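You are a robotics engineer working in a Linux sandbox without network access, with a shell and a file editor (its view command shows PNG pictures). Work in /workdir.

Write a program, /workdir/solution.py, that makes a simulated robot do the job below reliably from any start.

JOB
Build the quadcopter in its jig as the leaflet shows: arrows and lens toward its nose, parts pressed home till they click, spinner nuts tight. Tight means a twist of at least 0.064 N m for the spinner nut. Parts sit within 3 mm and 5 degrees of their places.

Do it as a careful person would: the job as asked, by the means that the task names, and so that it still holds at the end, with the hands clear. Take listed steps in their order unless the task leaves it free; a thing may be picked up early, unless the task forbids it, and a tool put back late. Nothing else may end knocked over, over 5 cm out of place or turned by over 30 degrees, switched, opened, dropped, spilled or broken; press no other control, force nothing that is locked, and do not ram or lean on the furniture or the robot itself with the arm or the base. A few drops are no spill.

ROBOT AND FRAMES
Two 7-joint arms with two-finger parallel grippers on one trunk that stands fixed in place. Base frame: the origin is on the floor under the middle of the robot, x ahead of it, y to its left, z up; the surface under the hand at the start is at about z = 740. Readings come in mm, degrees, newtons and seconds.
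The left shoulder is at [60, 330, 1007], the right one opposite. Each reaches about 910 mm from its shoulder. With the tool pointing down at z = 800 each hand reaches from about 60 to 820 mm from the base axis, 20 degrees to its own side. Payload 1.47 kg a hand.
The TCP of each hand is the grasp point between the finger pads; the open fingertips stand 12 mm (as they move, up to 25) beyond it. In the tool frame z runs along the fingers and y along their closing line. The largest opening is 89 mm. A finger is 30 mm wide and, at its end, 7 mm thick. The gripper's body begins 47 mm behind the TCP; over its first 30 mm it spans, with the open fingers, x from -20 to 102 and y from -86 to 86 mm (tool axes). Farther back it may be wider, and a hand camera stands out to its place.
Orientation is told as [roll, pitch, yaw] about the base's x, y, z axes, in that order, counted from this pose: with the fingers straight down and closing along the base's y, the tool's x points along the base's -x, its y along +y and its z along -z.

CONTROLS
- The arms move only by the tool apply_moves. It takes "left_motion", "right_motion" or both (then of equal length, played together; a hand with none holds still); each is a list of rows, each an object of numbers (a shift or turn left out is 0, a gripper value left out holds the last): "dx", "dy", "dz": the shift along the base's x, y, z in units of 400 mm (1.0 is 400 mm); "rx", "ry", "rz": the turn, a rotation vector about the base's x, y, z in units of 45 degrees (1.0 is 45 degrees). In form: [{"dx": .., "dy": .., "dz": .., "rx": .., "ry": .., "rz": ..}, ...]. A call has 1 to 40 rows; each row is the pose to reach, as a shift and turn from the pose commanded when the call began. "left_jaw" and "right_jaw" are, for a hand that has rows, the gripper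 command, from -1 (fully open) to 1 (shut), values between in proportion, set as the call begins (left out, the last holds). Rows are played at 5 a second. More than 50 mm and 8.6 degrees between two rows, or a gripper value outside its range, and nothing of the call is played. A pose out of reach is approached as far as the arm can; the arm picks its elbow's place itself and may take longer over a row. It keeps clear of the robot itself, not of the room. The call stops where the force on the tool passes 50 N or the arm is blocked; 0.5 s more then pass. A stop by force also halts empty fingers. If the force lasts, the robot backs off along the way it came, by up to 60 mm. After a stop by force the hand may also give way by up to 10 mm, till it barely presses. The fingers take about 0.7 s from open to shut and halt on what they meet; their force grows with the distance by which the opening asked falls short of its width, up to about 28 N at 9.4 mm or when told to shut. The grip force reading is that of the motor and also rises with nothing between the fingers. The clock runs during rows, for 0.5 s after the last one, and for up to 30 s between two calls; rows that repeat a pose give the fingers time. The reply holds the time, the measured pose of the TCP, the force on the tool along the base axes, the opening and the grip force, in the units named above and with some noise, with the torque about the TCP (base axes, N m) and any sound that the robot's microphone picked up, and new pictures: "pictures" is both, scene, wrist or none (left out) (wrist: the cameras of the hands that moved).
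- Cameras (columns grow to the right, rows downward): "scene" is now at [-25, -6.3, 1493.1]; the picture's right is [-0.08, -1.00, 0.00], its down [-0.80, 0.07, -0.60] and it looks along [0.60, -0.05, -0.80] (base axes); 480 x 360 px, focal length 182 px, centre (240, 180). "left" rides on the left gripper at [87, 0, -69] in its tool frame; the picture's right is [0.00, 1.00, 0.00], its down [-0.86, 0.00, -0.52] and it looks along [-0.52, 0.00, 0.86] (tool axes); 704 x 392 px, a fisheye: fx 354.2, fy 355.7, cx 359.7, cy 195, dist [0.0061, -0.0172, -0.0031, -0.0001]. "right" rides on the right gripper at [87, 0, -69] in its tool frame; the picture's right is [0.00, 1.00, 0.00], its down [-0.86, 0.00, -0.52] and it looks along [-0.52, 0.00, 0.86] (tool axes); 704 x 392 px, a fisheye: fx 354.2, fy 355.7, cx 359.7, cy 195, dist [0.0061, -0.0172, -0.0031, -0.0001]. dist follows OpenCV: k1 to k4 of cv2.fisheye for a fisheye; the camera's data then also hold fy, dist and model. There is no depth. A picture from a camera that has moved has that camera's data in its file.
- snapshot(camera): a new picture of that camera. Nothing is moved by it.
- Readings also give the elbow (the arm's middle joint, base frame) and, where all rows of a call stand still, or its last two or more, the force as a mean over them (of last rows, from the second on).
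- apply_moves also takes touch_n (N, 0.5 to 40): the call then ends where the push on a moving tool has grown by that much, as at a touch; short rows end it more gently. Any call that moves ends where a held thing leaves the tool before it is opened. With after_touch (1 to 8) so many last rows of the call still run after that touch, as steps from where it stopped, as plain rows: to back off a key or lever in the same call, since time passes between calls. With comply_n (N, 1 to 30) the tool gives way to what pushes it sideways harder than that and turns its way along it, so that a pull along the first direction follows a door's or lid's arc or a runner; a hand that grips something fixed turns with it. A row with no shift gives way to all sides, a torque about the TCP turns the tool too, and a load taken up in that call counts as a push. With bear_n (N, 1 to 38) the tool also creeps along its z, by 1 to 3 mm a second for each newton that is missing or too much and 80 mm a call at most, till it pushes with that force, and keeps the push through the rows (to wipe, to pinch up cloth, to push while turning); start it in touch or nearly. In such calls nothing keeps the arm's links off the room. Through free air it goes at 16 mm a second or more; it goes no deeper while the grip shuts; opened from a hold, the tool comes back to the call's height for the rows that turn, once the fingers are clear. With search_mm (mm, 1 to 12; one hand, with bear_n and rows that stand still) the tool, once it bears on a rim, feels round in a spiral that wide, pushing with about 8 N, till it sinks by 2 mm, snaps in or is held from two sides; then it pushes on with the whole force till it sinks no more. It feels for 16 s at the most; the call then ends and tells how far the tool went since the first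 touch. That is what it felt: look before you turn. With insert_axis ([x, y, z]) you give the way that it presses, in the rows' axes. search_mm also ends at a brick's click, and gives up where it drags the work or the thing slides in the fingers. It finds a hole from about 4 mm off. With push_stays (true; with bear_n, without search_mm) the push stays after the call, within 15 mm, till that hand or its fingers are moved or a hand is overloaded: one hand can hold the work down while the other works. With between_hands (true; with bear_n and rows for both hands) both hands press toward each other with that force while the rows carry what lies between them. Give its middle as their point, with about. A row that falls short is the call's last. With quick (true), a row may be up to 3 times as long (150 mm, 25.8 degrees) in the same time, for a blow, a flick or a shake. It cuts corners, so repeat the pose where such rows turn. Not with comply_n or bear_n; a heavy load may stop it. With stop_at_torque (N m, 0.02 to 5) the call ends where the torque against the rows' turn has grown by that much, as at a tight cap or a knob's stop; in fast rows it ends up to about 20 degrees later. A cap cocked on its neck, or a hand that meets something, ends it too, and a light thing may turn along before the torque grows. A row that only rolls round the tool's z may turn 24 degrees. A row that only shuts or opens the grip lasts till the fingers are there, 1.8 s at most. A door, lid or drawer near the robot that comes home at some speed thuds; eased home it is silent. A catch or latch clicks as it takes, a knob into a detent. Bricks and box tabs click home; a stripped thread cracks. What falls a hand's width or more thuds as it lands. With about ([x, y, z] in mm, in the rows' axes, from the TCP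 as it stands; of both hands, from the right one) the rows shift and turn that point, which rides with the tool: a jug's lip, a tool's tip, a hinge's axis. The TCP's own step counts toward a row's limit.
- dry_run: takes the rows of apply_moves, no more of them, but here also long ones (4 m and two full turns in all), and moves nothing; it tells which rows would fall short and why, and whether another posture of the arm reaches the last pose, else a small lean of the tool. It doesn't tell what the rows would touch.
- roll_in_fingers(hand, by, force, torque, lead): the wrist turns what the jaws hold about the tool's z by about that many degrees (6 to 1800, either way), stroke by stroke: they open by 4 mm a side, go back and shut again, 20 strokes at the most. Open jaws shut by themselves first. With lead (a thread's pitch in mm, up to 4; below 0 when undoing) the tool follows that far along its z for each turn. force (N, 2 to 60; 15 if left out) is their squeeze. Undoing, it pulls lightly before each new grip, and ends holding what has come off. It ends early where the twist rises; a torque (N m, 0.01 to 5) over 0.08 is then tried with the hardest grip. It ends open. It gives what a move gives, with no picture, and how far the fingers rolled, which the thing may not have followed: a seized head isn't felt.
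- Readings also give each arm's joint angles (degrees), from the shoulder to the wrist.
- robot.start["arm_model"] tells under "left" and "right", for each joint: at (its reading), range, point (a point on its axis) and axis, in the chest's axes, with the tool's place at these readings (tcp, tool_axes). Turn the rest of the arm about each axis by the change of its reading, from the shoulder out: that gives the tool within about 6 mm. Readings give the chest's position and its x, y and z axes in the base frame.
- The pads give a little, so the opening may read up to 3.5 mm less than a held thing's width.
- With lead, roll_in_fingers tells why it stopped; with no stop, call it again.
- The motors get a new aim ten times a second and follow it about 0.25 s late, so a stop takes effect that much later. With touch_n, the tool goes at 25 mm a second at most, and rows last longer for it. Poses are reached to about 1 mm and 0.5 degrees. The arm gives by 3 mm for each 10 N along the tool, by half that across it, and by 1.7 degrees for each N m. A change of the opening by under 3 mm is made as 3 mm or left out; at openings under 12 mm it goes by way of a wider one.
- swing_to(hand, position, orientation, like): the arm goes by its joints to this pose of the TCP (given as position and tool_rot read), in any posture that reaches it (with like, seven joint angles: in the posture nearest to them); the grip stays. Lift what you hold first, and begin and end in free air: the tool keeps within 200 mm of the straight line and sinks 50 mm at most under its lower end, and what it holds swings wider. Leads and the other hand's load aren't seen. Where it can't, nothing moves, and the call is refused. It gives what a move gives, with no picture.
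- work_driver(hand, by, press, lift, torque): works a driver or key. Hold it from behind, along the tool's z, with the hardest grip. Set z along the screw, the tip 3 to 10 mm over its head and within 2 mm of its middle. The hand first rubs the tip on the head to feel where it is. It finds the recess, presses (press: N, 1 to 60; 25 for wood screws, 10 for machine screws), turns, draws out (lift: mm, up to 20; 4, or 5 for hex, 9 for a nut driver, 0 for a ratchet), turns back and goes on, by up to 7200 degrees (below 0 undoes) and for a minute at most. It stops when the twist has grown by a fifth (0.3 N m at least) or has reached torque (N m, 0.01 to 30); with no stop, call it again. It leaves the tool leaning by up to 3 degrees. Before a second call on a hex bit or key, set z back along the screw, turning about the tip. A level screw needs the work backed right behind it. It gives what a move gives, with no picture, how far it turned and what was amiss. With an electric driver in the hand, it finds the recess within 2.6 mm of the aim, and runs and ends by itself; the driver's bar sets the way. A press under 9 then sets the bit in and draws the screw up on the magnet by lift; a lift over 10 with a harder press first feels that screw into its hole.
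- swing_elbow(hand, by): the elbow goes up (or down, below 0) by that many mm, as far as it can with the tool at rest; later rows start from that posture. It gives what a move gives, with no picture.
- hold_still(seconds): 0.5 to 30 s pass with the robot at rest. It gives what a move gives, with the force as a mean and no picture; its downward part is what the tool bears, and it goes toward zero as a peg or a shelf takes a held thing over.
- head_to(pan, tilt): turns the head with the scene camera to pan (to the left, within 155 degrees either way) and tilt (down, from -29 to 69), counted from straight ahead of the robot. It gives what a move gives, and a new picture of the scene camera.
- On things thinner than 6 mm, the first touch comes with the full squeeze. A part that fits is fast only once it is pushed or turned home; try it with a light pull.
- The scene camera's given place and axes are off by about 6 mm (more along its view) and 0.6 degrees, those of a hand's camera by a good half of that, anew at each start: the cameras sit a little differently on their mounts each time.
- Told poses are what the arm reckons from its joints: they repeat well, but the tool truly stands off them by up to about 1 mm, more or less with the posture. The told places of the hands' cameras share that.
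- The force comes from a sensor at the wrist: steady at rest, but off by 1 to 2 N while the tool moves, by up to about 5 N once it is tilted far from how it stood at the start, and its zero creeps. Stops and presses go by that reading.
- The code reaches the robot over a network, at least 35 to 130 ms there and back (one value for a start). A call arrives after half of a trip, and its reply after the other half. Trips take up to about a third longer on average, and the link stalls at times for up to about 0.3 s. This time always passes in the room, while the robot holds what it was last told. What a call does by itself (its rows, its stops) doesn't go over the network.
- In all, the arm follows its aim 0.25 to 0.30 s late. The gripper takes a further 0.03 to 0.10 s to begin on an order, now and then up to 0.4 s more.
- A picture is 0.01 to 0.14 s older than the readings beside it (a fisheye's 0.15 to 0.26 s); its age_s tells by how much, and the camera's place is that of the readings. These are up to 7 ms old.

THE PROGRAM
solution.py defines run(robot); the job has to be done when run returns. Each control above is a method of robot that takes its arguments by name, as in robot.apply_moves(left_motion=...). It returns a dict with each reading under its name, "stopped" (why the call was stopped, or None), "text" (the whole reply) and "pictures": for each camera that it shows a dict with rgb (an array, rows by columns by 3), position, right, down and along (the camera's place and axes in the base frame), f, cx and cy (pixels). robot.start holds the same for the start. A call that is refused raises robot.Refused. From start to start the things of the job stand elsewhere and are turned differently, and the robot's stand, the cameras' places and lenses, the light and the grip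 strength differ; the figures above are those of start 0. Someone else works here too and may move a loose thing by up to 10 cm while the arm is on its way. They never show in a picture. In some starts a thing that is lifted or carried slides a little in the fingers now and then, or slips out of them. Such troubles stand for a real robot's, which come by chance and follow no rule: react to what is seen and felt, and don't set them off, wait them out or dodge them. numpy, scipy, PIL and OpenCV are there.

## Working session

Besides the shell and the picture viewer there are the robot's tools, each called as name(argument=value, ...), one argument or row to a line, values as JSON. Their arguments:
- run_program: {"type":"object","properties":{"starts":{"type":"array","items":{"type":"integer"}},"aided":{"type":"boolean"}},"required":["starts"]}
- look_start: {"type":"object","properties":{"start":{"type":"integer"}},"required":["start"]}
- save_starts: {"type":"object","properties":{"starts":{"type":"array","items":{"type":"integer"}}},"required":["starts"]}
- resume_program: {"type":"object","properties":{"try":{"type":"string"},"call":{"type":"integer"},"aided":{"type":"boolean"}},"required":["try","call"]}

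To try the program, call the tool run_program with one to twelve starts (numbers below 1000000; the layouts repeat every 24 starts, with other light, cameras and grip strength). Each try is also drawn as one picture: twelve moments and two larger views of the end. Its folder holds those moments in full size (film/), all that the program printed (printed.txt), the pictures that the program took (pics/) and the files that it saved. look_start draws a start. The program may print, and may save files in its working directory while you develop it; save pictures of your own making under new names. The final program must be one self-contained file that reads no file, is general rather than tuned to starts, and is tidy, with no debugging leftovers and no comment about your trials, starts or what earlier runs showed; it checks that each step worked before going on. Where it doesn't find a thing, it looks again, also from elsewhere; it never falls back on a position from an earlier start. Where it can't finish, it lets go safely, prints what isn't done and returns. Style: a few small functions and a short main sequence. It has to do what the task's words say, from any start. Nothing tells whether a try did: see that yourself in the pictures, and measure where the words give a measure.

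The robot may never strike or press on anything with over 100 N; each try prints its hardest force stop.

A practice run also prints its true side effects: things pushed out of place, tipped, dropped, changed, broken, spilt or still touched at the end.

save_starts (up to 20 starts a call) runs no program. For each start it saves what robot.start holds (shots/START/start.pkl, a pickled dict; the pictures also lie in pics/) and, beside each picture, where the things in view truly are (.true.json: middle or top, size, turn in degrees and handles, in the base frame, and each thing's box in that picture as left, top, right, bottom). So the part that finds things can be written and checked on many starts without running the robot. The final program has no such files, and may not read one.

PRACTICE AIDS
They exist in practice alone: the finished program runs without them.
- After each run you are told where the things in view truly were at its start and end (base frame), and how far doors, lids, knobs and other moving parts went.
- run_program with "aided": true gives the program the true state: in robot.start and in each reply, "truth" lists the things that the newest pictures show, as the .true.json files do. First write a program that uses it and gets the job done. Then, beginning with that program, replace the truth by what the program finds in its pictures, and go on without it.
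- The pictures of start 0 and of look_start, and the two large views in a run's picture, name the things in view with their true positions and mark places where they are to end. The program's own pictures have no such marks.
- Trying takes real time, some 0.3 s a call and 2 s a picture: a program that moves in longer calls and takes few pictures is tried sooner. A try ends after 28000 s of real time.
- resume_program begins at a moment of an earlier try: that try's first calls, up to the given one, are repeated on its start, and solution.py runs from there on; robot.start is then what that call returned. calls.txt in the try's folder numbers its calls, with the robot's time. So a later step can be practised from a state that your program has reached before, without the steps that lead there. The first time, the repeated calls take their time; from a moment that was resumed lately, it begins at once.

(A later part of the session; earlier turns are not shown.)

```bash
cd /workdir; cat src/30_arm.py; cat src/25_parts.py
```

```text
# ---------------------------------------------------------------- arms

SHOULDERS = {"left": np.array([60.0, 330.0, 1007.0]), "right": np.array([60.0, -330.0, 1007.0])}
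UPPER_ARM, FOREARM, WRIST = (52.5, 293.0), (77.5, 342.5), (76.0, 246.8)
FULL_OPENING, STANDOFF = 89.0, 50
OUTWARD = turn(z=180) @ DOWN


class Setback(Exception):
    """A step did not work; the message says how."""


class NoWay(Setback):
    """A move was not begun, as things stand in its way."""


def joint_angles(side, poses):
    """The joint angles for tool poses, with the elbow straight up, and how much reach is left over."""
    x, z, target = poses[..., :3, 0], poses[..., :3, 2], poses[..., :3, 3] - SHOULDERS[side]
    upper, lower = np.hypot(*UPPER_ARM), np.hypot(*FOREARM)
    forearm = unit(target)
    for _ in range(12):
        across = unit(forearm - dot(forearm, z) * z)
        wrist = target - WRIST[1] * z - WRIST[0] * across
        span = np.sqrt(dot(wrist, wrist))
        pan, slope = np.arctan2(wrist[..., 1:2], wrist[..., :1]), np.arccos(wrist[..., 2:] / span)
        bends = [np.arccos(np.clip((a * a + span * span - b * b) / (2 * a * span), -1, 1))
                 for a, b in ((upper, lower), (lower, upper))]
        first, second = slope - bends[0] - np.arctan2(*UPPER_ARM), slope + bends[1] + np.arctan2(*FOREARM)
        forearm = np.concatenate([np.sin(second) * np.cos(pan), np.sin(second) * np.sin(pan), np.cos(second)], -1)
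    level = np.concatenate([-np.sin(pan), np.cos(pan), 0 * pan], -1)
    hinge, hand = unit(np.cross(forearm, z)), -1 if side == "left" else 1
    swivel = np.arctan2(dot(np.cross(level, hinge), forearm), dot(level, hinge))
    roll = np.arctan2(dot(np.cross(across, x), z), dot(across, x))
    angles = [hand * pan, first, 0 * pan, second - first, hand * swivel, np.arccos(dot(forearm, z)), hand * roll]
    return np.degrees(np.concatenate(angles, -1)), upper + lower - span[..., 0]


def outreach(angles):
    """How far the housings of the elbow and the wrist stand out sideways beyond the shoulder."""
    pan, first, _, bend = np.radians(np.moveaxis(angles, -1, 0)[:4])
    elbow = UPPER_ARM[0] * np.cos(first) + UPPER_ARM[1] * np.sin(first)
    wrist = elbow - FOREARM[0] * np.cos(first + bend) + FOREARM[1] * np.sin(first + bend)
    return np.maximum(145 - elbow * np.sin(pan), 115 - wrist * np.sin(pan))


def tool_pose(side, angles):
    """The tool pose for joint angles with the elbow straight up."""
    pan, first, _, bend, swivel, wrist, roll = angles * (np.array([-1, 1, 1, 1, -1, 1, -1]) if side == "left" else 1)
    elbow = shift(*SHOULDERS[side]) @ turn(z=pan) @ turn(y=first) @ shift(UPPER_ARM[0], 0, UPPER_ARM[1])
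    forearm = elbow @ turn(y=bend) @ shift(-FOREARM[0], 0, FOREARM[1]) @ turn(z=swivel)
    return forearm @ turn(y=wrist) @ shift(-WRIST[0], 0, WRIST[1]) @ turn(z=roll + 180)


def facing(side, point, tilt, roll):
    """The tool pose at a point that leans this far away from the shoulder and is rolled this far."""
    return shift(*point) @ turn(z=heading(point - SHOULDERS[side])) @ turn(y=-tilt) @ turn(z=roll) @ OUTWARD


def steps(a, b, pace):
    """Poses on the straight way from a to b, a row apart."""
    way, spin = b[:3, 3] - a[:3, 3], turn_between(a, b)
    n = int(max(distance(a, b) / pace, twist(a, b) / 8)) + 1
    return [shift(*a[:3, 3] + way * k / n) @ turn(*spin * k / n) @ shift(*-a[:3, 3]) @ a for k in range(1, n + 1)]


def fingertips(opening):
    """How far the fingertips stand beyond the TCP at this opening."""
    return np.sqrt(55 ** 2 - ((opening - 18) / 2) ** 2) - 29.7


def camera_pose(picture):
    pose = shift(*picture["position"])
    pose[:3, :3] = Rotation.from_matrix(np.column_stack([picture[axis] for axis in ("right", "down", "along")])).as_matrix()
    return pose


def gripper_boxes(opening, shut=None):
    """Spans in tool axes of the boxes that hold the fingers, as they shut to a width, their links, body and camera."""
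    shut = opening if shut is None else shut
    tip, inner, pad = max(fingertips(opening), fingertips(shut)), shut / 2, opening / 2
    finger = [(15.3, inner, pad + 7, tip - 17, tip), (15.3, inner, pad + 12.5, tip - 62, tip - 17),
              (16, min(inner + 5, 15), pad + 31, -50, tip - 42), (8, 30, 0.73 * pad + 54, -68, -30)]
    pair = [((-x, x), sorted((side * y0, side * y1)), (z0, z1)) for x, y0, y1, z0, z1 in finger for side in (1, -1)]
    return pair + [((-30, 30), (-54, 54), (-80, -44)), ((-38, 38), (-54, 54), (-260, -80)),
                   ((-57, 0), (-25, 25), (-120, -80)), ((30, 109), (-18, 18), (-125, -60))]


class Hand:
    """One arm with its gripper and camera."""

    def __init__(self, robot, side):
        self.robot, self.side = robot, side
        self.aim, self.mount, self.cast, self.load, self.clicked = LEVEL, LEVEL, None, None, False
        self.note(robot.start)
        self.lens = inverse(self.pose) @ camera_pose(robot.start["pictures"][side])
        self.home = shift(*SHOULDERS[side]) @ shift(290) @ OUTWARD

    def note(self, reply):
        read = lambda name: np.array(reply[f"{self.side}_{name}"])
        self.pose = pose_of(read("position"), read("tool_rot"))
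        self.opening, self.force, self.twist = float(read("grip_width")), read("ft_force"), read("moment")[2]
        self.reply, self.stopped = reply, reply["stopped"]
        self.clicked |= any(sound in str(reply.get("heard")) for sound in ("snap", "click"))
        if self.stopped or distance(self.pose, self.aim) > 3 or twist(self.pose, self.aim) > 2:
            self.aim = self.pose

    @property
    def holding(self):
        return self.load is not None and self.opening > max(self.load - 3.5, 0.3)

    @property
    def dropped(self):
        return self.load is not None and not self.holding

    def insist(self):
        if self.dropped:
            raise Setback("it slipped out of the fingers")
        if self.stopped:
            raise Setback(f"the {self.side} arm was stopped: {self.stopped}")

    def play(self, poses, opening=None, **options):
        """One call of apply_moves through these poses."""
        rows = [np.r_[(pose[:3, 3] - self.aim[:3, 3]) / 400, turn_between(self.aim, pose) / 45] for pose in poses]
        options[self.side + "_motion"] = [dict(zip(("dx", "dy", "dz", "rx", "ry", "rz"), row.tolist())) for row in rows]
        if opening is not None:
            options[self.side + "_jaw"] = float(np.clip(1 - 2 * opening / FULL_OPENING, -1, 1))
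        try:
            reply = self.robot.apply_moves(**options)
        except self.robot.Refused as refusal:
            raise Setback(f"a move was refused: {refusal}") from refusal
        self.aim = poses[-1]
        self.note(reply)

    def move(self, *goals, pace=40, rest=0, **options):
        """Moves through free air, by straight ways between the goals."""
        poses = [pose for a, b in zip((self.aim, *goals), goals) for pose in steps(a, b, pace)] + [goals[-1]] * rest
        for first in range(0, len(poses), 40):
            self.play(poses[first:first + 40], **options)
            self.insist()

    def swing(self, goal, angles=None):
        """Goes to the goal by the joints, into the posture with the elbow straight up."""
        angles = joint_angles(self.side, goal)[0] if angles is None else angles
        try:
            reply = self.robot.swing_to(hand=self.side, position=goal[:3, 3].tolist(),
                                        orientation=orientation_of(goal).tolist(), like=angles.tolist())
        except self.robot.Refused:
            return self.move(goal)
        self.aim = goal
        self.note(reply)
        self.insist()

    def settle(self, goal):
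        """Comes to rest at the goal, as exactly as the readings allow."""
        self.move(goal, pace=15, rest=2)
        for _ in range(3):
            miss = goal[:3, 3] - self.pose[:3, 3]
            if np.linalg.norm(miss) < 0.3:
                return
            self.move(shift(*miss) @ self.aim, rest=1)
        if distance(goal, self.pose) > 1.5:
            raise Setback(f"the {self.side} arm falls short of its aim")

    def grip(self, opening):
        self.load = None
        self.play([self.aim] * 3, opening=opening)

    def close_on(self, least, most):
        """Shuts the fingers, and tells whether they hold something of about this width."""
        self.play([self.aim] * 5, opening=0)
        self.load = max(least, self.opening)
        return self.holding and self.opening < most + 2

    def withdraw(self, opening=None):
        """Opens the fingers this far, and draws them back along their length."""
        if opening:
            self.grip(opening)
        self.move(self.aim @ shift(z=-STANDOFF), pace=15)

    def feel(self, way, force=4):
        """Moves this way until the tool touches something, and tells whether it did."""
        self.play(steps(self.aim, shift(*way) @ self.aim, max(2, np.linalg.norm(way) / 39)), touch_n=force)
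        return bool(self.stopped)

    def press(self, forces, zero, **options):
        """Bears straight down, harder and harder until something clicks, then eases off. Zero is the idle reading."""
        bear = lambda force, **how: self.play([self.aim] * 8, insert_axis=[0, 0, -1], bear_n=max(1, force + zero), **how)
        for force in forces:
            if not self.clicked:
                bear(force, **options or dict(comply_n=2))
        bear(1, comply_n=1)
        self.aim = self.pose

    def wring(self, end, opening, calls):
        """Turns what lies between the fingers by a quarter turn clockwise, in so many calls; returns the most twist felt."""
        rows = [end @ turn(z=a) for a in np.linspace(-90, 0, 9)]
        self.play([self.aim] * 2 + rows[6::-2], opening=opening)
        idle, twists = self.twist, []
        for poses in np.array_split([rows[0]] * 3 + rows[1:], calls):
            self.play(poses, opening=0)
            self.insist()
            twists.append(self.twist - idle)
        return max(twists)

    def picture(self):
        self.play([self.aim] * 2, pictures="wrist")
        return self.reply["pictures"][self.side]

    def look(self):
        return View(self, self.picture(), self.opening)


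# ---------------------------------------------------------------- the kit

# Hue, its tolerance and the least saturation, in a picture that is balanced on the table's colour.
HUES = {"red": (3, 9, 0.22), "orange": (22, 8, 0.25), "yellow": (47, 12, 0.14), "green": (130, 20, 0.12),
        "teal": (187, 14, 0.1), "blue": (221, 14, 0.14), "purple": (258, 16, 0.1), "pink": (318, 24, 0.1),
        "wood": (30, 22, 0.05)}
COLOURS = [*HUES, "black", "grey", "white", "silver", "chrome", "ribbed", "bold", "glint", "dim", "streak", "any"]
QUARTERS = list(product((1, -1), (1, -1)))


def arrow(x, z, size=1.0):
    head = np.array([(x + size * a, size * b, c) for a, b in ((13, 0), (4.5, 7), (4.5, -7)) for c in film(z)])
    return ("white", head), ("white", box((x - 3.5 * size, x + 4.5 * size), 5.6 * size, film(z)))


def board(colour):
    holes = [("black", rod(2.1, *film(z), x=15.25 * i, y=15.25 * j, sides=10)) for i, j in QUARTERS for z in (0, 8)]
    return Shape((colour, box(39.7, 39.7, (0, 8))), *arrow(0.4, 8), *holes)


def propeller(colour, pitch):
    oval = lathe(*[(np.sin(a), np.cos(a)) for a in np.linspace(0.2, np.pi - 0.2, 9)], sides=8)[:, ::-1] * (21, 6.8, 0.9)
    blades = [(colour, carry(turn(z=side) @ shift(24.2, 0, 4) @ turn(x=pitch), oval)) for side in (0, 180)]
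    return Shape((colour, rod(6.5, 0, 8)), *[(None, rod(2.8, *film(z), sides=10)) for z in (0, 8)], *blades)


def frame_bodies():
    yield "grey", box(127, 50, (23, 28))
    for x, size, colour in ((50, (24, 24), "orange"), (-50, (27, 23), "grey")):
        yield colour, box((x - size[0] / 2, x + size[0] / 2), size[1], (27.5, 33))
        yield None, box((x - size[0] / 2 + 2, x + size[0] / 2 - 2), size[1] - 4, film(33))
    for i, j in QUARTERS:
        yield "grey", carry(shift(20 * i, 18 * j) @ turn(z=heading((46 * i, 56 * j))), box((0, 62), 13, (23, 27.8)))
        yield "orange" if i > 0 else "grey", rod(15.7, 23, 34, x=66 * i, y=74 * j)
        yield None, rod(12.3, *film(34), x=66 * i, y=74 * j)
        yield "red", rod(3.5, 27.5, 53.5, x=32 * i, y=20 * j, sides=12)
        yield None, rod(2, 53, 61, x=32 * i, y=20 * j, sides=6)
        yield None, rod(1.6, 27.5, 50.5, x=15.25 * i, y=15.25 * j, sides=6)


FRAME = Shape(*frame_bodies(), pitch=2.5)
JIG = Shape((None, box(176, 192, (0, 10))), pitch=3)
RACK = Shape(("wood", box(260, 80, (0, 6))), (None, rod(8.5, 5, 17, x=-109, y=-20, sides=12)),
             *[(None, rod(r, 5, z, x=x, sides=8)) for x in (109, 59, 9, -41) for r, z in ((5.6, 16), (3, 21))],
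             pitch=2.5)
MOTOR = Shape(("blue", rod(11.9, 7.5, 18.1)), ("black", rod(11.7, 0, 6.7)), (None, rod(11.2, 6, 20)),
              ("silver", rod(2.3, 19.5, 36, sides=12)))
RECEIVER = Shape(("purple", box(21.6, 17.5, (0, 17.8))), ("white", box(4.5, 9, film(17.8))))
CAMERA = Shape(("white", box(18.8, 18.8, (0, 20.8))), ("black", carry(shift(z=12.5) @ turn(y=90), rod(6, 9, 17.5))))
DECK = Shape(("orange", box(134, 50, (0, 5))), *arrow(56, 5, 0.75),
             *[("black", rod(2.6, *film(z), x=12 + 32 * i, y=20 * j, sides=10)) for i, j in QUARTERS for z in (0, 5)],
             (None, box((-13, 50), 33, (4.5, 9.3))), (None, rod(13.7, 4.5, 9.4, x=-30, sides=12)),
             (None, rod(7, 4.5, 11, x=-55.5, sides=12)), pitch=2.5)
ANTENNA = Shape(("red", lathe((2.8, 40), (8, 44), (8, 56), (6, 58))), ("black", rod(2, 15.5, 41, sides=12)),
                ("yellow", rod(4.9, 0, 15.8)))
PUCK = Shape(("grey", rod(11, 0, 15.7)), ("wood", rod(7.2, *film(15.7))))
BATTERY = Shape(("yellow", box(57.5, 27.6, (0, 21.6))),
                *[("black", box(x, 27.2, film(21.6))) for x in ((-28.5, -23.4), (23.4, 28.5))], pitch=2)
NUT = Shape(("ribbed", rod(7.8, 0, 11.5)), ("black", rod(2.5, *film(0), sides=10)),
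            ("chrome", lathe(*[(7 * np.cos(a), 11.3 + 7.7 * np.sin(a)) for a in np.linspace(0, 1.35, 5)], sides=16)),
            pitch=1.2)
# For each zone on and round a nut, how much each look there speaks for it.
NUT_LOOKS = {"rim": dict(edge=1, lengthwise=-0.37), "seam": dict(edge=1, lengthwise=-0.5),
             "near": dict(chrome=-0.7, lengthwise=-0.3), "far": dict(streak=-0.55, bold=-0.27),
             "ribs": dict(lengthwise=0.75), "lit ribs": dict(chrome=0.3, dim=-0.45, bold=-0.3),
             "dome": dict(streak=-0.35), "lit dome": dict(chrome=0.55, glint=0.2, dim=-0.35, bold=-0.3),
             "base": dict(any=0.2, dim=-0.3), "hole": dict(any=-0.8, dim=0.7, streak=1.1),
             "underside": dict(dim=0.3, streak=-0.45)}

UPRIGHT, LYING, ON_SIDE, OVER = LEVEL, turn(y=90), turn(x=90), turn(y=180)
ONE_WAY, TWO_WAYS, ROUND = [LEVEL], [LEVEL, turn(z=180)], [turn(z=a) for a in range(0, 360, 10)]

# shape: the first body of it is the one to look for. twins: the turns that leave it the same.
# pinches: the ways to grip it, each as the closing axis and the box between the pads.
# entry: how far above its seat it meets the seat's rim or pins. clicks: whether a catch holds it there.
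# supplied: the ways in which it may be laid out, each as a tilt and the height of what it lies on.
# tilts: those in which it rests on the table, the most upright first. rocking: tilts and heights from which it falls upright.
Kind = namedtuple("Kind", "name shape twins pinches entry clicks supplied tilts rocking",
                  defaults=(True, [(UPRIGHT, 0)], [UPRIGHT, LYING, ON_SIDE, OVER], []))
BOARD_PINCHES = [("y", box(30, 39.7, (1, 7))), ("x", box(39.7, 30, (1, 7)))]
PROPELLER_PINCHES = [("y", box(0, 13, (1, 7))), ("z", box(9, 12, (0, 8))),
                     ("y", box((22, 26), 13, (2.3, 5.7))), ("z", box((26, 30), 8, (2, 6)))]
ON_RACK = [(UPRIGHT, 6), (UPRIGHT, 16), (ON_SIDE, 6), (UPRIGHT, 0)]
ROCKING = [(turn(y=a), 0) for a in (14, -14, 22, -22)]
TOPPLING = [(turn(x=a), 0.5) for a in (47, -47)]
KINDS = {kind.name: kind for kind in (
    Kind("motor", MOTOR, ROUND, [("y", box(0, 24, (1, 18))), ("z", box(2, 2, (0, 36)))], 6,
         supplied=[(LYING, 0)], tilts=[UPRIGHT, LYING], rocking=ROCKING),
    Kind("speed controller", board("red"), ONE_WAY, BOARD_PINCHES, 19.5, clicks=False),
    Kind("flight controller", board("teal"), ONE_WAY, BOARD_PINCHES, 11.5),
    Kind("receiver", RECEIVER, TWO_WAYS,
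         [("y", box(18, 17.5, (2, 16))), ("x", box(21.6, 14, (2, 16))), ("z", box(18, 14, (0, 17.8)))], 5),
    Kind("camera", CAMERA, ONE_WAY,
         [("y", box(16, 18.8, (2, 19))), ("z", box(16, 16, (0, 20.8))), ("x", box((-9.4, 17.5), 6, (9.5, 15.5)))], 5,
         tilts=[UPRIGHT, turn(y=-90), ON_SIDE, turn(x=-90), OVER]),
    Kind("deck", DECK, ONE_WAY, [("y", box(30, 50, (0.5, 4.5)))], 7.5, supplied=[(UPRIGHT, 10)], tilts=[UPRIGHT]),
    Kind("antenna", ANTENNA, ROUND,
         [("y", box(0, 16, (44, 56))), ("z", box(4, 4, (0, 58))), ("y", box(0, 9.8, (1, 15)))], 6,
         supplied=[(turn(y=86), 0)], tilts=[turn(y=86)]),
    Kind("puck", PUCK, ROUND, [("y", box(0, 22, (2, 14))), ("z", box(14, 14, (0, 15.7)))], 4.4,
         tilts=[UPRIGHT, LYING, OVER], rocking=ROCKING),
    Kind("battery", BATTERY, TWO_WAYS,
         [("y", box(40, 27.6, (2, 20))), ("x", box(57.5, 22, (2, 20))), ("z", box(40, 22, (0, 21.6)))], 4.3,
         tilts=[UPRIGHT, ON_SIDE, OVER]),
    *[Kind(f"{colour} propeller", propeller(colour, pitch), TWO_WAYS, PROPELLER_PINCHES, 16, clicks=False,
           supplied=ON_RACK, tilts=[UPRIGHT, turn(x=6 * pitch)], rocking=TOPPLING)
      for colour, pitch in (("pink", -15), ("green", 15))],
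    Kind("nut", NUT, ROUND, [("y", box(0, 15.6, (1, 11))), ("z", box(2, 2, (0, 19)))], 4.5, clicks=False,
         supplied=[(LYING, 0)], tilts=[UPRIGHT, LYING, OVER], rocking=ROCKING),
)}

# The steps of the leaflet: for each, its parts with their seats in the frame's axes, whose x points to the nose.
# The seat of a nut is the place where its thread takes.
ARM_ENDS = [(66 * i, 74 * j) for i, j in QUARTERS]
LEAFLET = [
    [("motor", shift(x, y, 28)) for x, y in ARM_ENDS],
    [("speed controller", shift(0, 0, 31))],
    [("flight controller", shift(0, 0, 39))],
    [("receiver", shift(-50, 0, 28))],
    [("camera", shift(50, 0, 28))],
    [("deck", shift(-12, 0, 53.5))],
    [("puck", shift(-42, 0, 58.5))],
    [("antenna", shift(-67.5, 0, 58.5))],
    [("battery", shift(6, 0, 58.5))],
    [("pink propeller" if x * y > 0 else "green propeller", shift(x, y, 48) @ turn(z=heading((x, y)) + 90))
     for x, y in ARM_ENDS],
    [("nut", shift(x, y, 59.5)) for x, y in ARM_ENDS],
]
SEATS = list(chain(*LEAFLET))
```

```bash
cd /workdir; cat dev/log.py; cat dev/env.py; cat dev/sub.py; cat dev/build.sh; cat dev/sim.py; cat dev/mc.py
```

```text
# ---- development logging (not part of the final program)
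import pickle, time, traceback, builtins
np.set_printoptions(precision=1,suppress=True,linewidth=200)
_F=open('log.txt','w'); _S=dict(clock=0,calls=0,pics=0,t0=time.time(),truth=[],b=None); _V=[]; _T={}
def log(*a): _F.write(f"[{_S['clock']:.0f}s c{_S['calls']}] "+' '.join(str(x) for x in a)+'\n'); _F.flush()
def print(*a): log('PRINT',*a,(d6(_S['goal'],_S['h'].pose),_S['h'].reply[_S['h'].side+'_joint angles']) if 'short' in a[0] else ''); builtins.print(f"c{_S['calls']}",*a)
def m6(M): return np.r_[M[:3,3],turn_between(np.eye(4),M)].round(1)
def d6(a,b): return np.r_[b[:3,3]-a[:3,3],turn_between(a,b)].round(1)
def pdesc(p): return f"{p.kind.name}@{p.middle.round(1) if p.pose is not None else None} tilt{angle(p.pose[:3,2],UP) if p.pose is not None else 0:.0f}"
def tr(p,at=None):
    at=p.middle if at is None else at
    T=[t for t in _S['truth'] if p.kind.name in t['name'] and 'whip' not in t['name']]
    if not T: return ''
    t=min(T,key=lambda t:np.linalg.norm(at-t['centre'])); return f"truth{np.array(t['centre'])} yaw{t['yaw']} tilt{t['tilt']}"
import functools
def wrap(cls,name,before=None,after=None):
    f=getattr(cls,name) if cls else globals()[name]
    @functools.wraps(f)
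    def g(*a,**k):
        if before: before(*a,**k)
        r=f(*a,**k)
        if after: after(r,*a,**k)
        return r
    if cls: setattr(cls,name,g)
    else: globals()[name]=g
def _note(r,h,reply):
    _S['clock']=reply['clock']; _S['calls']+=1
    if reply.get('truth') and reply.get('pictures'): _S['truth']=reply['truth']
    if reply.get('pictures'): _S['pics']+=1
    if h.stopped and 'changed by as much' not in h.stopped: log('  STOP',h.side,h.stopped.partition(': ')[2][:60] or h.stopped[:60],h.pose[:3,3],h.force,h.opening)
    if reply.get('heard'): log('  heard',reply['heard'])
wrap(Hand,'note',after=_note)
def hs(h): return f"{h.pose[:3,3]} F{h.force} w{h.opening}"
wrap(Hand,'feel',after=lambda r,h,*a,**k:log('  feel',r,hs(h)))
wrap(Hand,'press',after=lambda r,h,*a,**k:log('  press',a,k,h.clicked,_S.get('f'),hs(h)))
def _play(r,h,*a,**k):
    if k.get('bear_n',0)>8: _S['f']=(round(k['bear_n']),h.force[2])
wrap(Hand,'play',after=_play)
wrap(Hand,'close_on',after=lambda r,h,l,w:log('  close',r,w,hs(h)))
wrap(Hand,'wring',after=lambda r,h,e,o,c:log(f'  wring {r:.2f}',c,hs(h),'lean',lean(h.pose).round()) if r>0.025 or c>1 or h.opening<14 else None)
wrap(Hand,'settle',before=lambda h,g:_S.update(goal=g,h=h))
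def _look(v,h): _V.append((_S['calls'],h.side,v.picture,h.opening,h.pose,h.mount,h.cast,h.lens)); _T[_S['calls']]=h.reply.get('truth')
wrap(Hand,'look',after=_look)
def _st(b):
    pickle.dump(dict(frame=b.frame.pose,rack=b.fixtures[2].pose,clutter=b.clutter,bounds=b.bounds,hands=[(h.mount,h.cast,h.lens,h.load) for h in b.hands],parts=[(p.kind.name,p.pose,p.seat,p.tumbled,p.lost) for p in b.parts]),open(f"state_{_S['calls']-2}.pkl",'wb'))
wrap(Builder,'install',before=lambda b,p,s:(_st(b),log('INSTALL',pdesc(p),'seat',s[:3,3],'call',_S['calls']-2)))
wrap(Builder,'handle',before=lambda b,p,m,f:log(' move',f.__name__,pdesc(p),m.hand.side,f'lean {lean(m.start@m.grip):.0f}>{lean(m.end@m.grip):.0f} w{m.width:.0f} cost{m.cost:.1f} end',m.end[:3,3],f'tilt{angle(m.end[:3,2],UP):.0f} tip',carry(m.grip,fingertips(m.width)*UP)))
wrap(Bench,'sight',before=lambda b,p,v:_S.update(p0=p.pose),after=lambda r,b,p,v:log('  sight',d6(_S['p0'],p.pose),f'{likeness([v],p.shape,p.pose)[0]:.2f}',pdesc(p),tr(p)))
wrap(None,'scan',after=lambda r,*a,**k:_S.update(sc=r[0][0]))
wrap(Builder,'in_hand',after=lambda r,b,p,h,v,hold:log('  in hand',d6(hold,r),f'{likeness([v],p.shape,h.pose@r)[0]:.2f} rival {_S["sc"]:.2f}',carry(h.pose@r,p.shape.middle),tr(p,h.pose[:3,3])))
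wrap(Builder,'frame_seen',after=lambda r,b,*a:log('  frame',d6(b.frame.pose,r)))
wrap(Builder,'offset_seen',after=lambda r,b,p,s,v:log(f'  offset {r:.1f} {likeness(v,p.shape,p.pose)[0]:.2f}',p.middle,tr(p)))
wrap(Hand,'withdraw',before=lambda h,*a:log('  withdraw; from aim',(h.pose[:3,3]-_S.get('goal',h.pose)[:3,3])))
wrap(None,'resting_fit',after=lambda r,*a,**k:_S.update(rf=r))
wrap(Bench,'examine',after=lambda r,b,p,pt:log('  examine',r[0]>SURE,pdesc(Thing(p.shape,r[1],p.kind)),f'{r[0]:.2f}',tr(p,pt)))
wrap(Bench,'map_table',after=lambda r,b,f:log('frame',m6(b.frame.pose),'rack',m6(inverse(b.frame.pose)@b.fixtures[2].pose),[m6(h.mount) for h in b.hands]))
wrap(Builder,'set_down',after=lambda r,b,p,m,h:log('  set',not p.lost,pdesc(p),f'{likeness(b.views,p.shape,p.pose)[0]:.2f} rival {_S["rf"][0]:.2f}',tr(p)))
wrap(Builder,'push_clear',before=lambda b,p,h,t,w:log(' PUSH',pdesc(p),h.side,t[:3,3],t[:3,2],w))
wrap(Builder,'fetch_early',before=lambda b,p:_st(b))
wrap(Builder,'push_home',before=lambda b,p:log(' push home'))
wrap(Builder,'__init__',after=lambda r,b,robot:_S.update(b=b))
def resume(robot,path):
    d=pickle.load(open(path,'rb')); b=Builder.__new__(Builder); b.hands=[]; _S['b']=b
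    for side,(mount,cast,lens,load) in zip(SHOULDERS,d['hands']):
        h=Hand.__new__(Hand); h.robot,h.side,h.aim,h.mount,h.cast,h.lens,h.load=robot,side,LEVEL,mount,cast,lens,None
        h.clicked=False; h.note(robot.start); h.home=shift(*SHOULDERS[side])@shift(290)@OUTWARD; b.hands.append(h)
    b.frame,b.clutter,b.bounds,b.parts,b.views=Thing(FRAME,d['frame']),d['clutter'],d['bounds'],[],[]; b.fixtures=[b.frame,Thing(JIG,d['frame']),Thing(RACK,d['rack'])]
    for name,pose,seat,tumbled,lost in d['parts']:
        p=Thing(KINDS[name].shape,pose,KINDS[name]); p.seat,p.tumbled,p.lost=seat,tumbled,lost; b.parts.append(p)
    _S['calls']=int(path.split('_')[-1][:-4])+2
    return b
_run=run
def run(robot):
    try:
        if robot.start['clock']>5:
            b=resume(robot,RESUME)
            for step in LEAFLET:
                b.build([(n,s) for n,s in step if not any(p.seat is not None and p.kind.name==n and distance(p.seat,s)<1 for p in b.parts)])
            b.stand_down()
        else: _run(robot)
    except Exception:
        log(traceback.format_exc()); builtins.print(traceback.format_exc()[-120:])
    log('END real',round(time.time()-_S['t0']),'cpu',round(time.process_time()),'pics',_S['pics'],'MB',__import__('resource').getrusage(0).ru_maxrss//1024)
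    pickle.dump([(c,s,{k:v for k,v in p.items() if k!='rgb'},*r) for c,s,p,*r in _V],open('views.pkl','wb')); pickle.dump(_T,open('truth.pkl','wb'))
VERBOSE=False
class Spy:
    def __init__(s,r): s.r=r; s.Refused=r.Refused; s.start=r.start
    def __getattr__(s,n):
        f=getattr(s.r,n)
        def g(**k):
            side=k.get('hand') or ('left' if 'left_motion' in k else 'right')
            try: r=f(**k)
            except s.Refused as e: log('  REFUSED',n,str(e)[:200],np.round(k.get('position',0)),np.round(k.get('like',0))); raise
            q=np.array(r[side+'_joint angles'])
            if VERBOSE or (n=='swing_to' and abs(q-k['like']).max()>25): log('   ',n,len(k.get(side+'_motion',[])),np.round(r[side+'_position']),q.round(),np.round(k.get('like',0)),np.round(r[side+'_elbow']))
            return r
        return g
_run2=run
def run(robot): _run2(Spy(robot))
import sys,glob,time,pickle,json,os; sys.path.insert(0,'/workdir/dev')
os.environ['OPENBLAS_NUM_THREADS']='1'
for f in sorted(glob.glob('/workdir/src/*.py')): exec(compile(open(f).read(),f,'exec'))
cv2.setNumThreads(1)
from vis import grid,lab,load
from data import pics,picture
np.set_printoptions(precision=2,suppress=True,linewidth=200,legacy='1.25')
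class FakeHand:
    def __init__(s,side,mount=None): s.side=side; s.mount=np.eye(4) if mount is None else mount; s.lens=shift(86.7,0,-68.8)@turn(y=-31.14)@turn(z=90); s.cast=None; s.opening=89
def castof(P):
    A=np.array([p['rgb'][20:240:4,100:600:4] for p in P]).reshape(-1,3).astype('f')+1; return np.median(A/A.mean(1,keepdims=True),0)
def m6(M): return np.r_[M[:3,3],turn_between(np.eye(4),M)]
def draw(v,items,centre=None,w=120,h=120,sc=2,text=''):
    u,vv=v.pixels(np.eye(4),np.array(centre,float)) if centre is not None else (352,196)
    if centre is None: w,h=704,392
    M=np.array([[sc,0,sc*(w/2-u)],[0,sc,sc*(h/2-vv)]])
    im=cv2.warpAffine(np.ascontiguousarray(v.picture['rgb'][...,::-1]),M,(int(w*sc),int(h*sc)),flags=cv2.INTER_CUBIC)
    im=np.clip(im.astype('f')*max(1,210/max(30,np.percentile(im,99))),0,255).astype('u1')
    for sh,pose in items:
        for q in v.outline(sh,pose)[1]@M[:,:2].T+M[:,2]: cv2.circle(im,(int(q[0]*16),int(q[1]*16)),10,(255,255,0),-1,cv2.LINE_AA,4)
    return lab(im,text)
def truths(n): return json.load(open(f'/workdir/shots/{n%24}/pics/000_scene.true.json'))['things']
def runviews(run):
    """call -> function giving the View"""
    F={tuple(np.round(json.load(open(f))['position'],1)):f[:-5]+'.png' for f in sorted(glob.glob(f'/workdir/runs/{run}/pics/*.json')) if 'true' not in f}
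    K=np.array(list(F)); names=list(F.values()); out={}
    for c,s,meta,op,pose,mount,cast,lens in pickle.load(open(f'/workdir/runs/{run}/views.pkl','rb')):
        def make(s=s,meta=meta,op=op,pose=pose,mount=mount,cast=cast,lens=lens):
            h=FakeHand(s,mount); h.cast,h.lens,h.pose,h.opening=cast,lens,pose,op
            return View(h,dict(meta,rgb=picture(names[np.linalg.norm(K-meta['position'],axis=1).argmin()])['rgb']),op)
        out[c]=make
    return out
def state(run,call):
    c=max(k for k in [int(f.split('_')[-1][:-4]) for f in glob.glob(f'/workdir/runs/{run}/state_*')] if k<=call)
    d=pickle.load(open(f'/workdir/runs/{run}/state_{c}.pkl','rb')); b=Builder.__new__(Builder); b.hands=[]
    for side,(mount,cast,lens,load) in zip(SHOULDERS,d['hands']):
        h=FakeHand(side,mount); h.cast,h.lens=cast,lens; h.aim=h.pose=h.home=shift(*SHOULDERS[side])@shift(290)@OUTWARD; b.hands.append(h)
    b.frame,b.clutter,b.bounds,b.parts,b.views=Thing(FRAME,d['frame']),d['clutter'],d['frame'][:3,3]+KIT_AREA,[],[]; b.fixtures=[b.frame,Thing(JIG,d['frame']),Thing(RACK,d['rack'])]
    for name,pose,seat,tumbled,lost in d['parts']:
        p=Thing(KINDS[name].shape,pose,KINDS[name]); p.seat,p.tumbled,p.lost=seat,tumbled,lost; b.parts.append(p)
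    return b
def terms(v,shape,pose):
    _,pixels,normals,colours,ends=v.outline(shape,pose); F=shape.faces(v.eye(pose)); sh=v.shows(pose,F[0])
    T=[(pixels,edge_map(normals),1+ends,0.5),(pixels+3.5*normals,colours,ends,-0.3),*(v.mirror_terms if shape is NUT else v.paint_terms)(shape,pose,*(c[sh] for c in F))]
    return np.array([w*(v.read(np.broadcast_to(m,len(at)),at)*s).sum()/max(s.sum(),2) for at,m,s,w in T])
def surveyed(run):
    """the state after stock-taking and all views"""
    b=state(run,10**6) if glob.glob(f'/workdir/runs/{run}/state_*') else None
    R=runviews(run); P=pics(run); H={}
    for c,f in R.items():
        v=f(); H[v.hand.side]=v.hand
    if b:
        for h in b.hands: H[h.side]=h
    return b,[View(H[s],p,89) for s,p,f in P]
def sub(f,a,b):
    import glob
    f=glob.glob(f'/workdir/src/{f}*')[0] if f[0].isdigit() else f
    s=open(f).read(); assert s.count(a)>=1,(f,a); open(f,'w').write(s.replace(a,b))
#!/bin/bash
# build.sh [extra files...] : concatenates src and the given dev files into solution.py, and checks that it loads
cd /workdir; cat src/*.py "$@" > solution.py; mkdir -p /tmp/chk; cd /tmp/chk
python - <<'P'
import runpy,symtable,builtins
g=runpy.run_path('/workdir/solution.py'); assert callable(g['run'])
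def walk(t):
    for s in t.get_symbols():
        if s.is_global() and s.is_referenced() and s.get_name() not in g and not hasattr(builtins,s.get_name()) and s.get_name()!='RESUME' and t.get_name()!='top': print('UNDEFINED',s.get_name(),'in',t.get_name())
    for c in t.get_children(): walk(c)
walk(symtable.symtable(open('/workdir/solution.py').read(),'s','exec'))
P
wc -l /workdir/solution.py
exec(open('/workdir/dev/mc.py').read().split("if __name__")[0])
LOG=[]
def handle(b,part,m,finish):
    part.attempts.append(m); h=m.hand; h.opening=m.width+9; h.aim=h.home; fit=finish.__name__=='fit'
    try:
        plan_route(h,b.terrain(h),m.start@m.grip@shift(z=-50),np.zeros((0,3)))
        h.opening=m.width; h.aim=raised(m.start@m.grip,25); plan_route(h,b.terrain(h,part),raised(m.end@m.grip,part.kind.entry+12 if fit else 20),carry(inverse(m.grip),part.shape.surface[::4]))
    except Setback: LOG.append('NOROUTE'); raise
    part.attempts.pop(); LOG.append(('.' if fit else '/')+(f'c{m.cost:.0f}' if m.cost>4 else ''))
    if fit: part.pose,part.seat=m.end,inverse(b.frame.pose)@m.end
    else: part.pose,part.tumbled=righted(m.end),True
def push_clear(b,part,hand,tool,way):
    hand.opening=0; hand.aim=hand.home
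    try: plan_route(hand,b.terrain(hand),tool@shift(z=-50),np.zeros((0,3)))
    except Setback: LOG.append('NOROUTE'); raise
    LOG.append(f'PUSH{heading(way):.0f}'); part.pose=shift(*0.85*way)@part.pose
def recover(b,part): part.lost=False; LOG.append('LOST')
Builder.handle,Builder.push_clear,Builder.recover=handle,push_clear,recover
import builtins; print=lambda *a,**k: None if str(a[0]).startswith('Trying') else builtins.print(*a,**k)
ATTEMPTS=6
def whole(n):
    b=world(n); LOG.clear(); t0=time.time()
    for part in b.parts:
        with suppress(Setback): b.persist(part,lambda:b.fetch_early(part))
    for step in LEAFLET:
        LOG.append(' '+step[0][0][:3]+':')
        try: b.build(step)
        except Setback: LOG.append('STUCK')
        except ValueError: LOG.append('missing')
    return f'{n}: '+''.join(LOG)+f' {time.time()-t0:.0f}s'
def trial(a):
    n,k,name,seed=a; b=world(n); rng=np.random.default_rng(seed); spot=b.parts.pop(k).middle; kind=KINDS[name]
    for _ in range(30):
        part=Thing(kind.shape,None,kind); part.pose=turn(z=rng.uniform(0,360))@lying_about(kind.shape,np.zeros(3),kind.supplied[:1])[0]; part.pose=shift(*(spot-part.middle)[:2])@part.pose
        if gap(part.points,np.vstack([b.clutter,*[t.points for t in b.fixtures+b.parts]])).min()>12: break
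    else: return None
    b.parts.append(part); seat=next(s for nm,s in SEATS if nm==name); LOG.clear(); p0=part.pose
    try: b.persist(part,lambda:b.install(part,seat)); ok=True
    except Setback: ok=False
    return ok,a,spot.round()[:2],(spot-b.frame.pose[:3,3]).round()[:2],''.join(LOG)
def hard():
    out=[]
    for n in list(range(12))+[k for k in worlds() if k>11]:
        b=world(n)
        for k,p in enumerate(b.parts):
            if p.kind.name[-3:] in('ler','ler') and 'prop' in p.kind.name: continue
            if min(np.linalg.norm((p.middle-s)[:2]) for s in SHOULDERS.values())>745 or gap(p.points,b.clutter).min()<30: out.append((n,k))
    return out
NAMES_=['motor','speed controller','receiver','camera','antenna','puck','battery','nut']
if __name__=='__main__':
    from multiprocessing import Pool
    with Pool(2) as pool:
        if sys.argv[1]=='whole':
            for r in pool.imap(whole,eval(sys.argv[2])): print(r,flush=True)
        else:
            H=hard(); rng=np.random.default_rng(0); J=eval(sys.argv[2]) if sys.argv[1]=='only' else [(*H[rng.integers(len(H))],NAMES_[i%8],i) for i in range(int(sys.argv[2]))]; R=[r for r in pool.imap(trial,J) if r]
            for r in R:
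                if not r[0] or 'PUSH' in r[-1] or 'NOR' in r[-1]: print(*r)
            print(len(H),len(R),sum(r[0] for r in R),[r[1] for r in R if not r[0]])
exec(open('/workdir/dev/env.py').read())
def first_state(run): return state(run,min(int(f.split('_')[-1][:-4]) for f in glob.glob(f'/workdir/runs/{run}/state_*')))
def worlds():
    W={}
    for f in sorted(glob.glob('/workdir/runs/04[2-9]_*/state_*')+glob.glob('/workdir/runs/0[5-9]*/state_*')): r=f.split('/')[3]; W[int(r.split('start')[1])%24]=r
    return W
def oldworld(n):
    b=Builder.__new__(Builder); b.hands=[FakeHand(s) for s in SHOULDERS]
    for h in b.hands: h.home=shift(*SHOULDERS[h.side])@shift(290)@OUTWARD; h.aim=h.pose=h.home
    fr,rk,sky,parts=pickle.load(open(f'dev/world_{n}.pkl','rb')); sky=pickle.load(open(f'dev/sky_{n}.pkl','rb'))
    b.parts=[Thing(KINDS[k].shape,p,KINDS[k]) for k,p in parts]; b.frame=Thing(FRAME,fr); b.fixtures=[b.frame,Thing(JIG,fr),Thing(RACK,fr@shift(-4,205))]; b.clutter=sky; b.claim(*b.fixtures,*b.parts); b.bounds=b.frame.middle+KIT_AREA
    return b
def world(n): W=worlds(); return first_state(W[n]) if n in W else oldworld(n)
if __name__=='__main__':
    im=np.full((1000,1300,3),255,'u1'); rows=[]
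    for n in list(range(12))+[k for k in worlds() if k>11]:
        b=world(n); f=b.frame.pose[:3,3]; tall=b.clutter[(b.clutter[:,2]>TABLE+40)&(b.clutter[:,0]>f[0]+150)&(b.clutter[:,0]<f[0]+260)&(abs(b.clutter[:,1]-f[1])<400)]
        print(n,f[:2].round(),'leaflet y',np.percentile(tall[:,1]-f[1],[1,99]).round(),'reach',sorted(round(min(np.linalg.norm((p.middle-s)[:2]) for s in SHOULDERS.values())) for p in b.parts)[-3:],'near leaflet',[(p.kind.name,round(gap(p.points,tall).min())) for p in b.parts if gap(p.points,tall).min()<50])
        for p in b.parts: q=p.middle-f; cv2.putText(im,p.kind.name[0],(int(650-q[1]),int(500-q[0])),0,0.5,(0,0,0),1)
    cv2.imwrite('v/a.png',im[150:850,200:1250])
```

```bash
cd /workdir; cat dev/o1.py; echo ------; cat dev/o2.py; echo ------; cat dev/n8.py; echo -----; cat dev/w8.py; cat src/10_geometry.py
```

```text
exec(open('/workdir/dev/env.py').read())
ims=[]
for run,c,xy in (('044_start63',460,(842,-411)),('044_start66',700,(875,-207))):
    b=state(run,c); R=runviews(run); p=np.array([*xy,745.]); L=pickle.load(open(f'runs/{run}/views.pkl','rb'))
    cs=[c for c,s,m,*_ in L if np.linalg.norm(m['position']-p)<400]; V=nearest([R[c]() for c in cs[:40]],p,12); U=[]
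    for v in V:
        if all(np.linalg.norm(v.camera[:3,3]-u.camera[:3,3])>40 for u in U): U.append(v)
    for v in U[:3]:
        im=np.ascontiguousarray(v.picture['rgb'][...,::-1]).copy(); m=v.bare()>0; im[m]=(0.75*im[m]+(0,50,0)).astype('u1')
        C=b.clutter[np.linalg.norm(b.clutter[:,:2]-xy,axis=1)<90]
        for q in v.pixels(LEVEL,C): cv2.circle(im,(int(q[0]),int(q[1])),1,(0,0,255),-1)
        ims.append(lab(im[:,112:592],str(v.camera[:3,3].round())))
cv2.imwrite('v/a.png',grid(ims,3))
------
exec(open('/workdir/dev/env.py').read())
def sv(run):
    b=state(run,10**6); H={h.side:h for h in b.hands}
    return b,[View(H[s],p,89) for s,p,f in pics(run)[:14]]
ims=[]
for run in ['044_start60','044_start61','044_start63','044_start65','044_start66','044_start67','044_start69','044_start70','042_start40','042_start42']:
    f=f'dev/sk_{run}.pkl'
    if not os.path.exists(f):
        b,views=sv(run); tops, bare = GROUND[::2, ::2].copy(), [view.bare() for view in views]
        rising = np.sum([view.shows(LEVEL, tops) for view in views], 0) > 1; hidden = ~rising
        for _ in range(28):
            above = tops[rising] + 5 * UP
            rising[rising] = ~np.any([view.sample(mask, view.pixels(LEVEL, above)) for view, mask in zip(views, bare)], 0)
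            tops[rising] += 10 * UP
        pickle.dump((tops,hidden,b.frame.pose),open(f,'wb'))
    tops,hidden,fr=pickle.load(open(f,'rb')); x,y,z=np.moveaxis(tops,2,0)
    run_=np.logical_and.accumulate(((z > TABLE) | hidden)[::-1]).sum(0); m=ndimage.median_filter(run_,21); L=m>20
    e=y[0][1:][np.diff(L.astype(int))!=0]; print(run,(e-3-fr[1,3]).round(),np.diff(e),'foot',np.percentile((x.max()-6*m-fr[0,3])[L&(abs(y[0]-fr[1,3])<150)],[0,100]).round())
    im=cv2.applyColorMap(np.clip(np.sqrt(z-TABLE)*15,0,255).astype('u1'),cv2.COLORMAP_TURBO); im[hidden]=128; im[np.clip(len(x)-m,0,len(x)-1),np.arange(len(m))]=255
    ims.append(cv2.resize(im[::-1,::-1][:70],None,fx=3,fy=3,interpolation=cv2.INTER_NEAREST))
cv2.imwrite('v/a.png',grid(ims,2))
------
exec(open('/workdir/dev/sim.py').read().split("if __name__")[0].replace('.split("if __name__")[0]','').replace("exec(open('/workdir/dev/mc.py').read())","")) if 0 else None
src=open('/workdir/dev/sim.py').read(); exec(src[:src.rindex("if __name__")])
def setup(a):
    n,k,name,seed=a; b=world(n); rng=np.random.default_rng(seed); spot=b.parts.pop(k).middle; kind=KINDS[name]
    for _ in range(30):
        part=Thing(kind.shape,None,kind); part.pose=turn(z=rng.uniform(0,360))@lying_about(kind.shape,np.zeros(3),kind.supplied[:1])[0]; part.pose=shift(*(spot-part.middle)[:2])@part.pose
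        if gap(part.points,np.vstack([b.clutter,*[t.points for t in b.fixtures+b.parts]])).min()>12: break
    b.parts.append(part); return b,part
def pic(b,part):
    T=b.terrain(b.hands[0],part); i,j=T.cells(part.middle); m=T.narrow[i-150:i+100,j-150:j+150][::-1,::-1]
    im=cv2.applyColorMap(np.clip(np.sqrt(m-TABLE)*18,0,255).astype('u1'),cv2.COLORMAP_TURBO)
    for p in part.points: im[int(100-p[0]+part.middle[0]),int(150-p[1]+part.middle[1])]=255
    return lab(im,f'{part.kind.name} {part.middle[:2].round()}')
J=[(11, 9, 'antenna', 12), (18, 16, 'receiver', 58), (15, 8, 'puck', 85), (19, 3, 'battery', 94), (5, 3, 'nut', 103), (17, 15, 'antenna', 132), (21, 6, 'battery', 134), (21, 6, 'battery', 142), (10, 4, 'receiver', 146), (18, 16, 'camera', 147), (18, 16, 'motor', 152)]
if __name__=='__main__':
    ims=[]
    for a in J:
        b,part=setup(a); p0=part.pose; s=''
        for k in range(-40,41,10):
            part.pose=nudge(p0,part.shape.middle,(0,0,0,0,0,k)); s+='X' if b.plan_staging(part,LEVEL) else 'm' if b.plan_staging(part,LEVEL,margin=3) else '.'
        part.pose=p0; print(a,s,flush=True); ims.append(pic(b,part))
    b=state('044_start63',460); part=min(b.parts,key=lambda p:np.linalg.norm(p.middle[:2]-(842,-411))); ims.append(pic(b,part))
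    cv2.imwrite('v/a.png',grid(ims,4))
-----
import sys; ARG=eval(sys.argv[1]); sys.argv=sys.argv[:1]
exec(open('/workdir/dev/u10.py').read().split("if len(sys.argv)>1:\n  for")[0])
ims=[]
for run,c,x,y in ARG:
    b=state(run,c); part=min(b.parts,key=lambda p:np.linalg.norm(p.middle[:2]-(x,y))); print(run,part.kind.name,m6(part.pose),b.frame.pose[:3,3]); why(b,part)
    R=runviews(run); V=[R[k]() for k in R if k<=c+6][-5:]; v=nearest(V,part.middle)[0]
    ims.append(draw(v,[(part.shape,part.pose)],part.middle,400,300,1.3,f'{run} {part.kind.name}'))
    T=b.terrain(b.hands[0],part); i,j=T.cells(part.middle); m=T.narrow[i-150:i+150,j-200:j+200][::-1,::-1]
    im=cv2.applyColorMap(np.clip(np.sqrt(m-TABLE)*18,0,255).astype('u1'),cv2.COLORMAP_TURBO); 
    for p in part.points: im[int(150-p[0]+part.middle[0]),int(200-p[1]+part.middle[1])]=255
    ims.append(cv2.resize(im,(520,390),interpolation=cv2.INTER_NEAREST))
cv2.imwrite('v/a.png',grid(ims,2))
"""Builds the quadcopter in its jig, step by step as its leaflet shows.

Parts are found by fitting their shapes to the pictures of the hand cameras. Each one is picked up,
set down and taken again until it is upright and within reach, then fitted, pressed home and checked.
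Lengths are in mm and angles in degrees. A pose is a 4 x 4 matrix.
"""
from collections import Counter, namedtuple
from contextlib import suppress
from copy import copy
from functools import cache, cached_property
from itertools import chain, pairwise, product

import cv2
import numpy as np
from scipy import ndimage
from scipy.spatial import ConvexHull, cKDTree
from scipy.spatial.transform import Rotation

TABLE = 740.0
UP = np.array([0.0, 0.0, 1.0])
LEVEL = np.eye(4)


# ---------------------------------------------------------------- poses

def dot(u, v):
    return (u * v).sum(-1, keepdims=True)


def unit(v):
    return v / (np.sqrt(dot(v, v)) + 1e-12)


def shift(x=0.0, y=0.0, z=0.0):
    pose = np.eye(4)
    pose[:3, 3] = x, y, z
    return pose


def turn(x=0.0, y=0.0, z=0.0):
    """The pose that turns by this rotation vector."""
    pose = np.eye(4)
    pose[:3, :3] = cv2.Rodrigues(np.radians([x, y, z]))[0]
    return pose


def raised(pose, by):
    return shift(z=by) @ pose


def inverse(pose):
    return np.linalg.inv(pose)


def carry(pose, points):
    return np.asarray(points) @ pose[:3, :3].T + pose[:3, 3]


def turn_between(a, b):
    """The rotation vector, in base axes, that takes pose a to pose b."""
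    return Rotation.from_matrix(b[:3, :3] @ a[:3, :3].T).as_rotvec(degrees=True)


def angle(u, v):
    return np.degrees(np.arccos(np.clip(unit(u) @ unit(v), -1, 1)))


def distance(a, b):
    return np.linalg.norm(a[:3, 3] - b[:3, 3])


def twist(a, b):
    return np.linalg.norm(turn_between(a, b))


def alike(poses, pose):
    """Which of the poses are turned within some 20 degrees of this one."""
    return (poses[:, :3, :3] * pose[:3, :3]).sum((1, 2)) > 2.88


def righted(pose):
    """Where something comes to rest that is let go at this pose: upright, unless it lies on its side or is upright already."""
    axis, tilt = unit(np.cross(pose[:3, 2], UP)), angle(pose[:3, 2], UP)
    return shift(*pose[:2, 3], TABLE) @ turn(*axis * tilt) @ shift(*-pose[:3, 3]) @ pose if 10 < tilt < 50 else pose


def lean(poses):
    """How far tools lean from pointing straight down."""
    return np.degrees(np.arccos(np.clip(-poses[..., 2, 2], -1, 1)))


def heading(v):
    return np.degrees(np.arctan2(v[1], v[0]))


DOWN = turn(y=180)


def pose_of(position, orientation):
    pose = shift(*position)
    pose[:3, :3] = Rotation.from_euler("xyz", orientation, degrees=True).as_matrix()
    return pose @ DOWN


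def orientation_of(pose):
    return Rotation.from_matrix((pose @ DOWN)[:3, :3]).as_euler("xyz", degrees=True)
```

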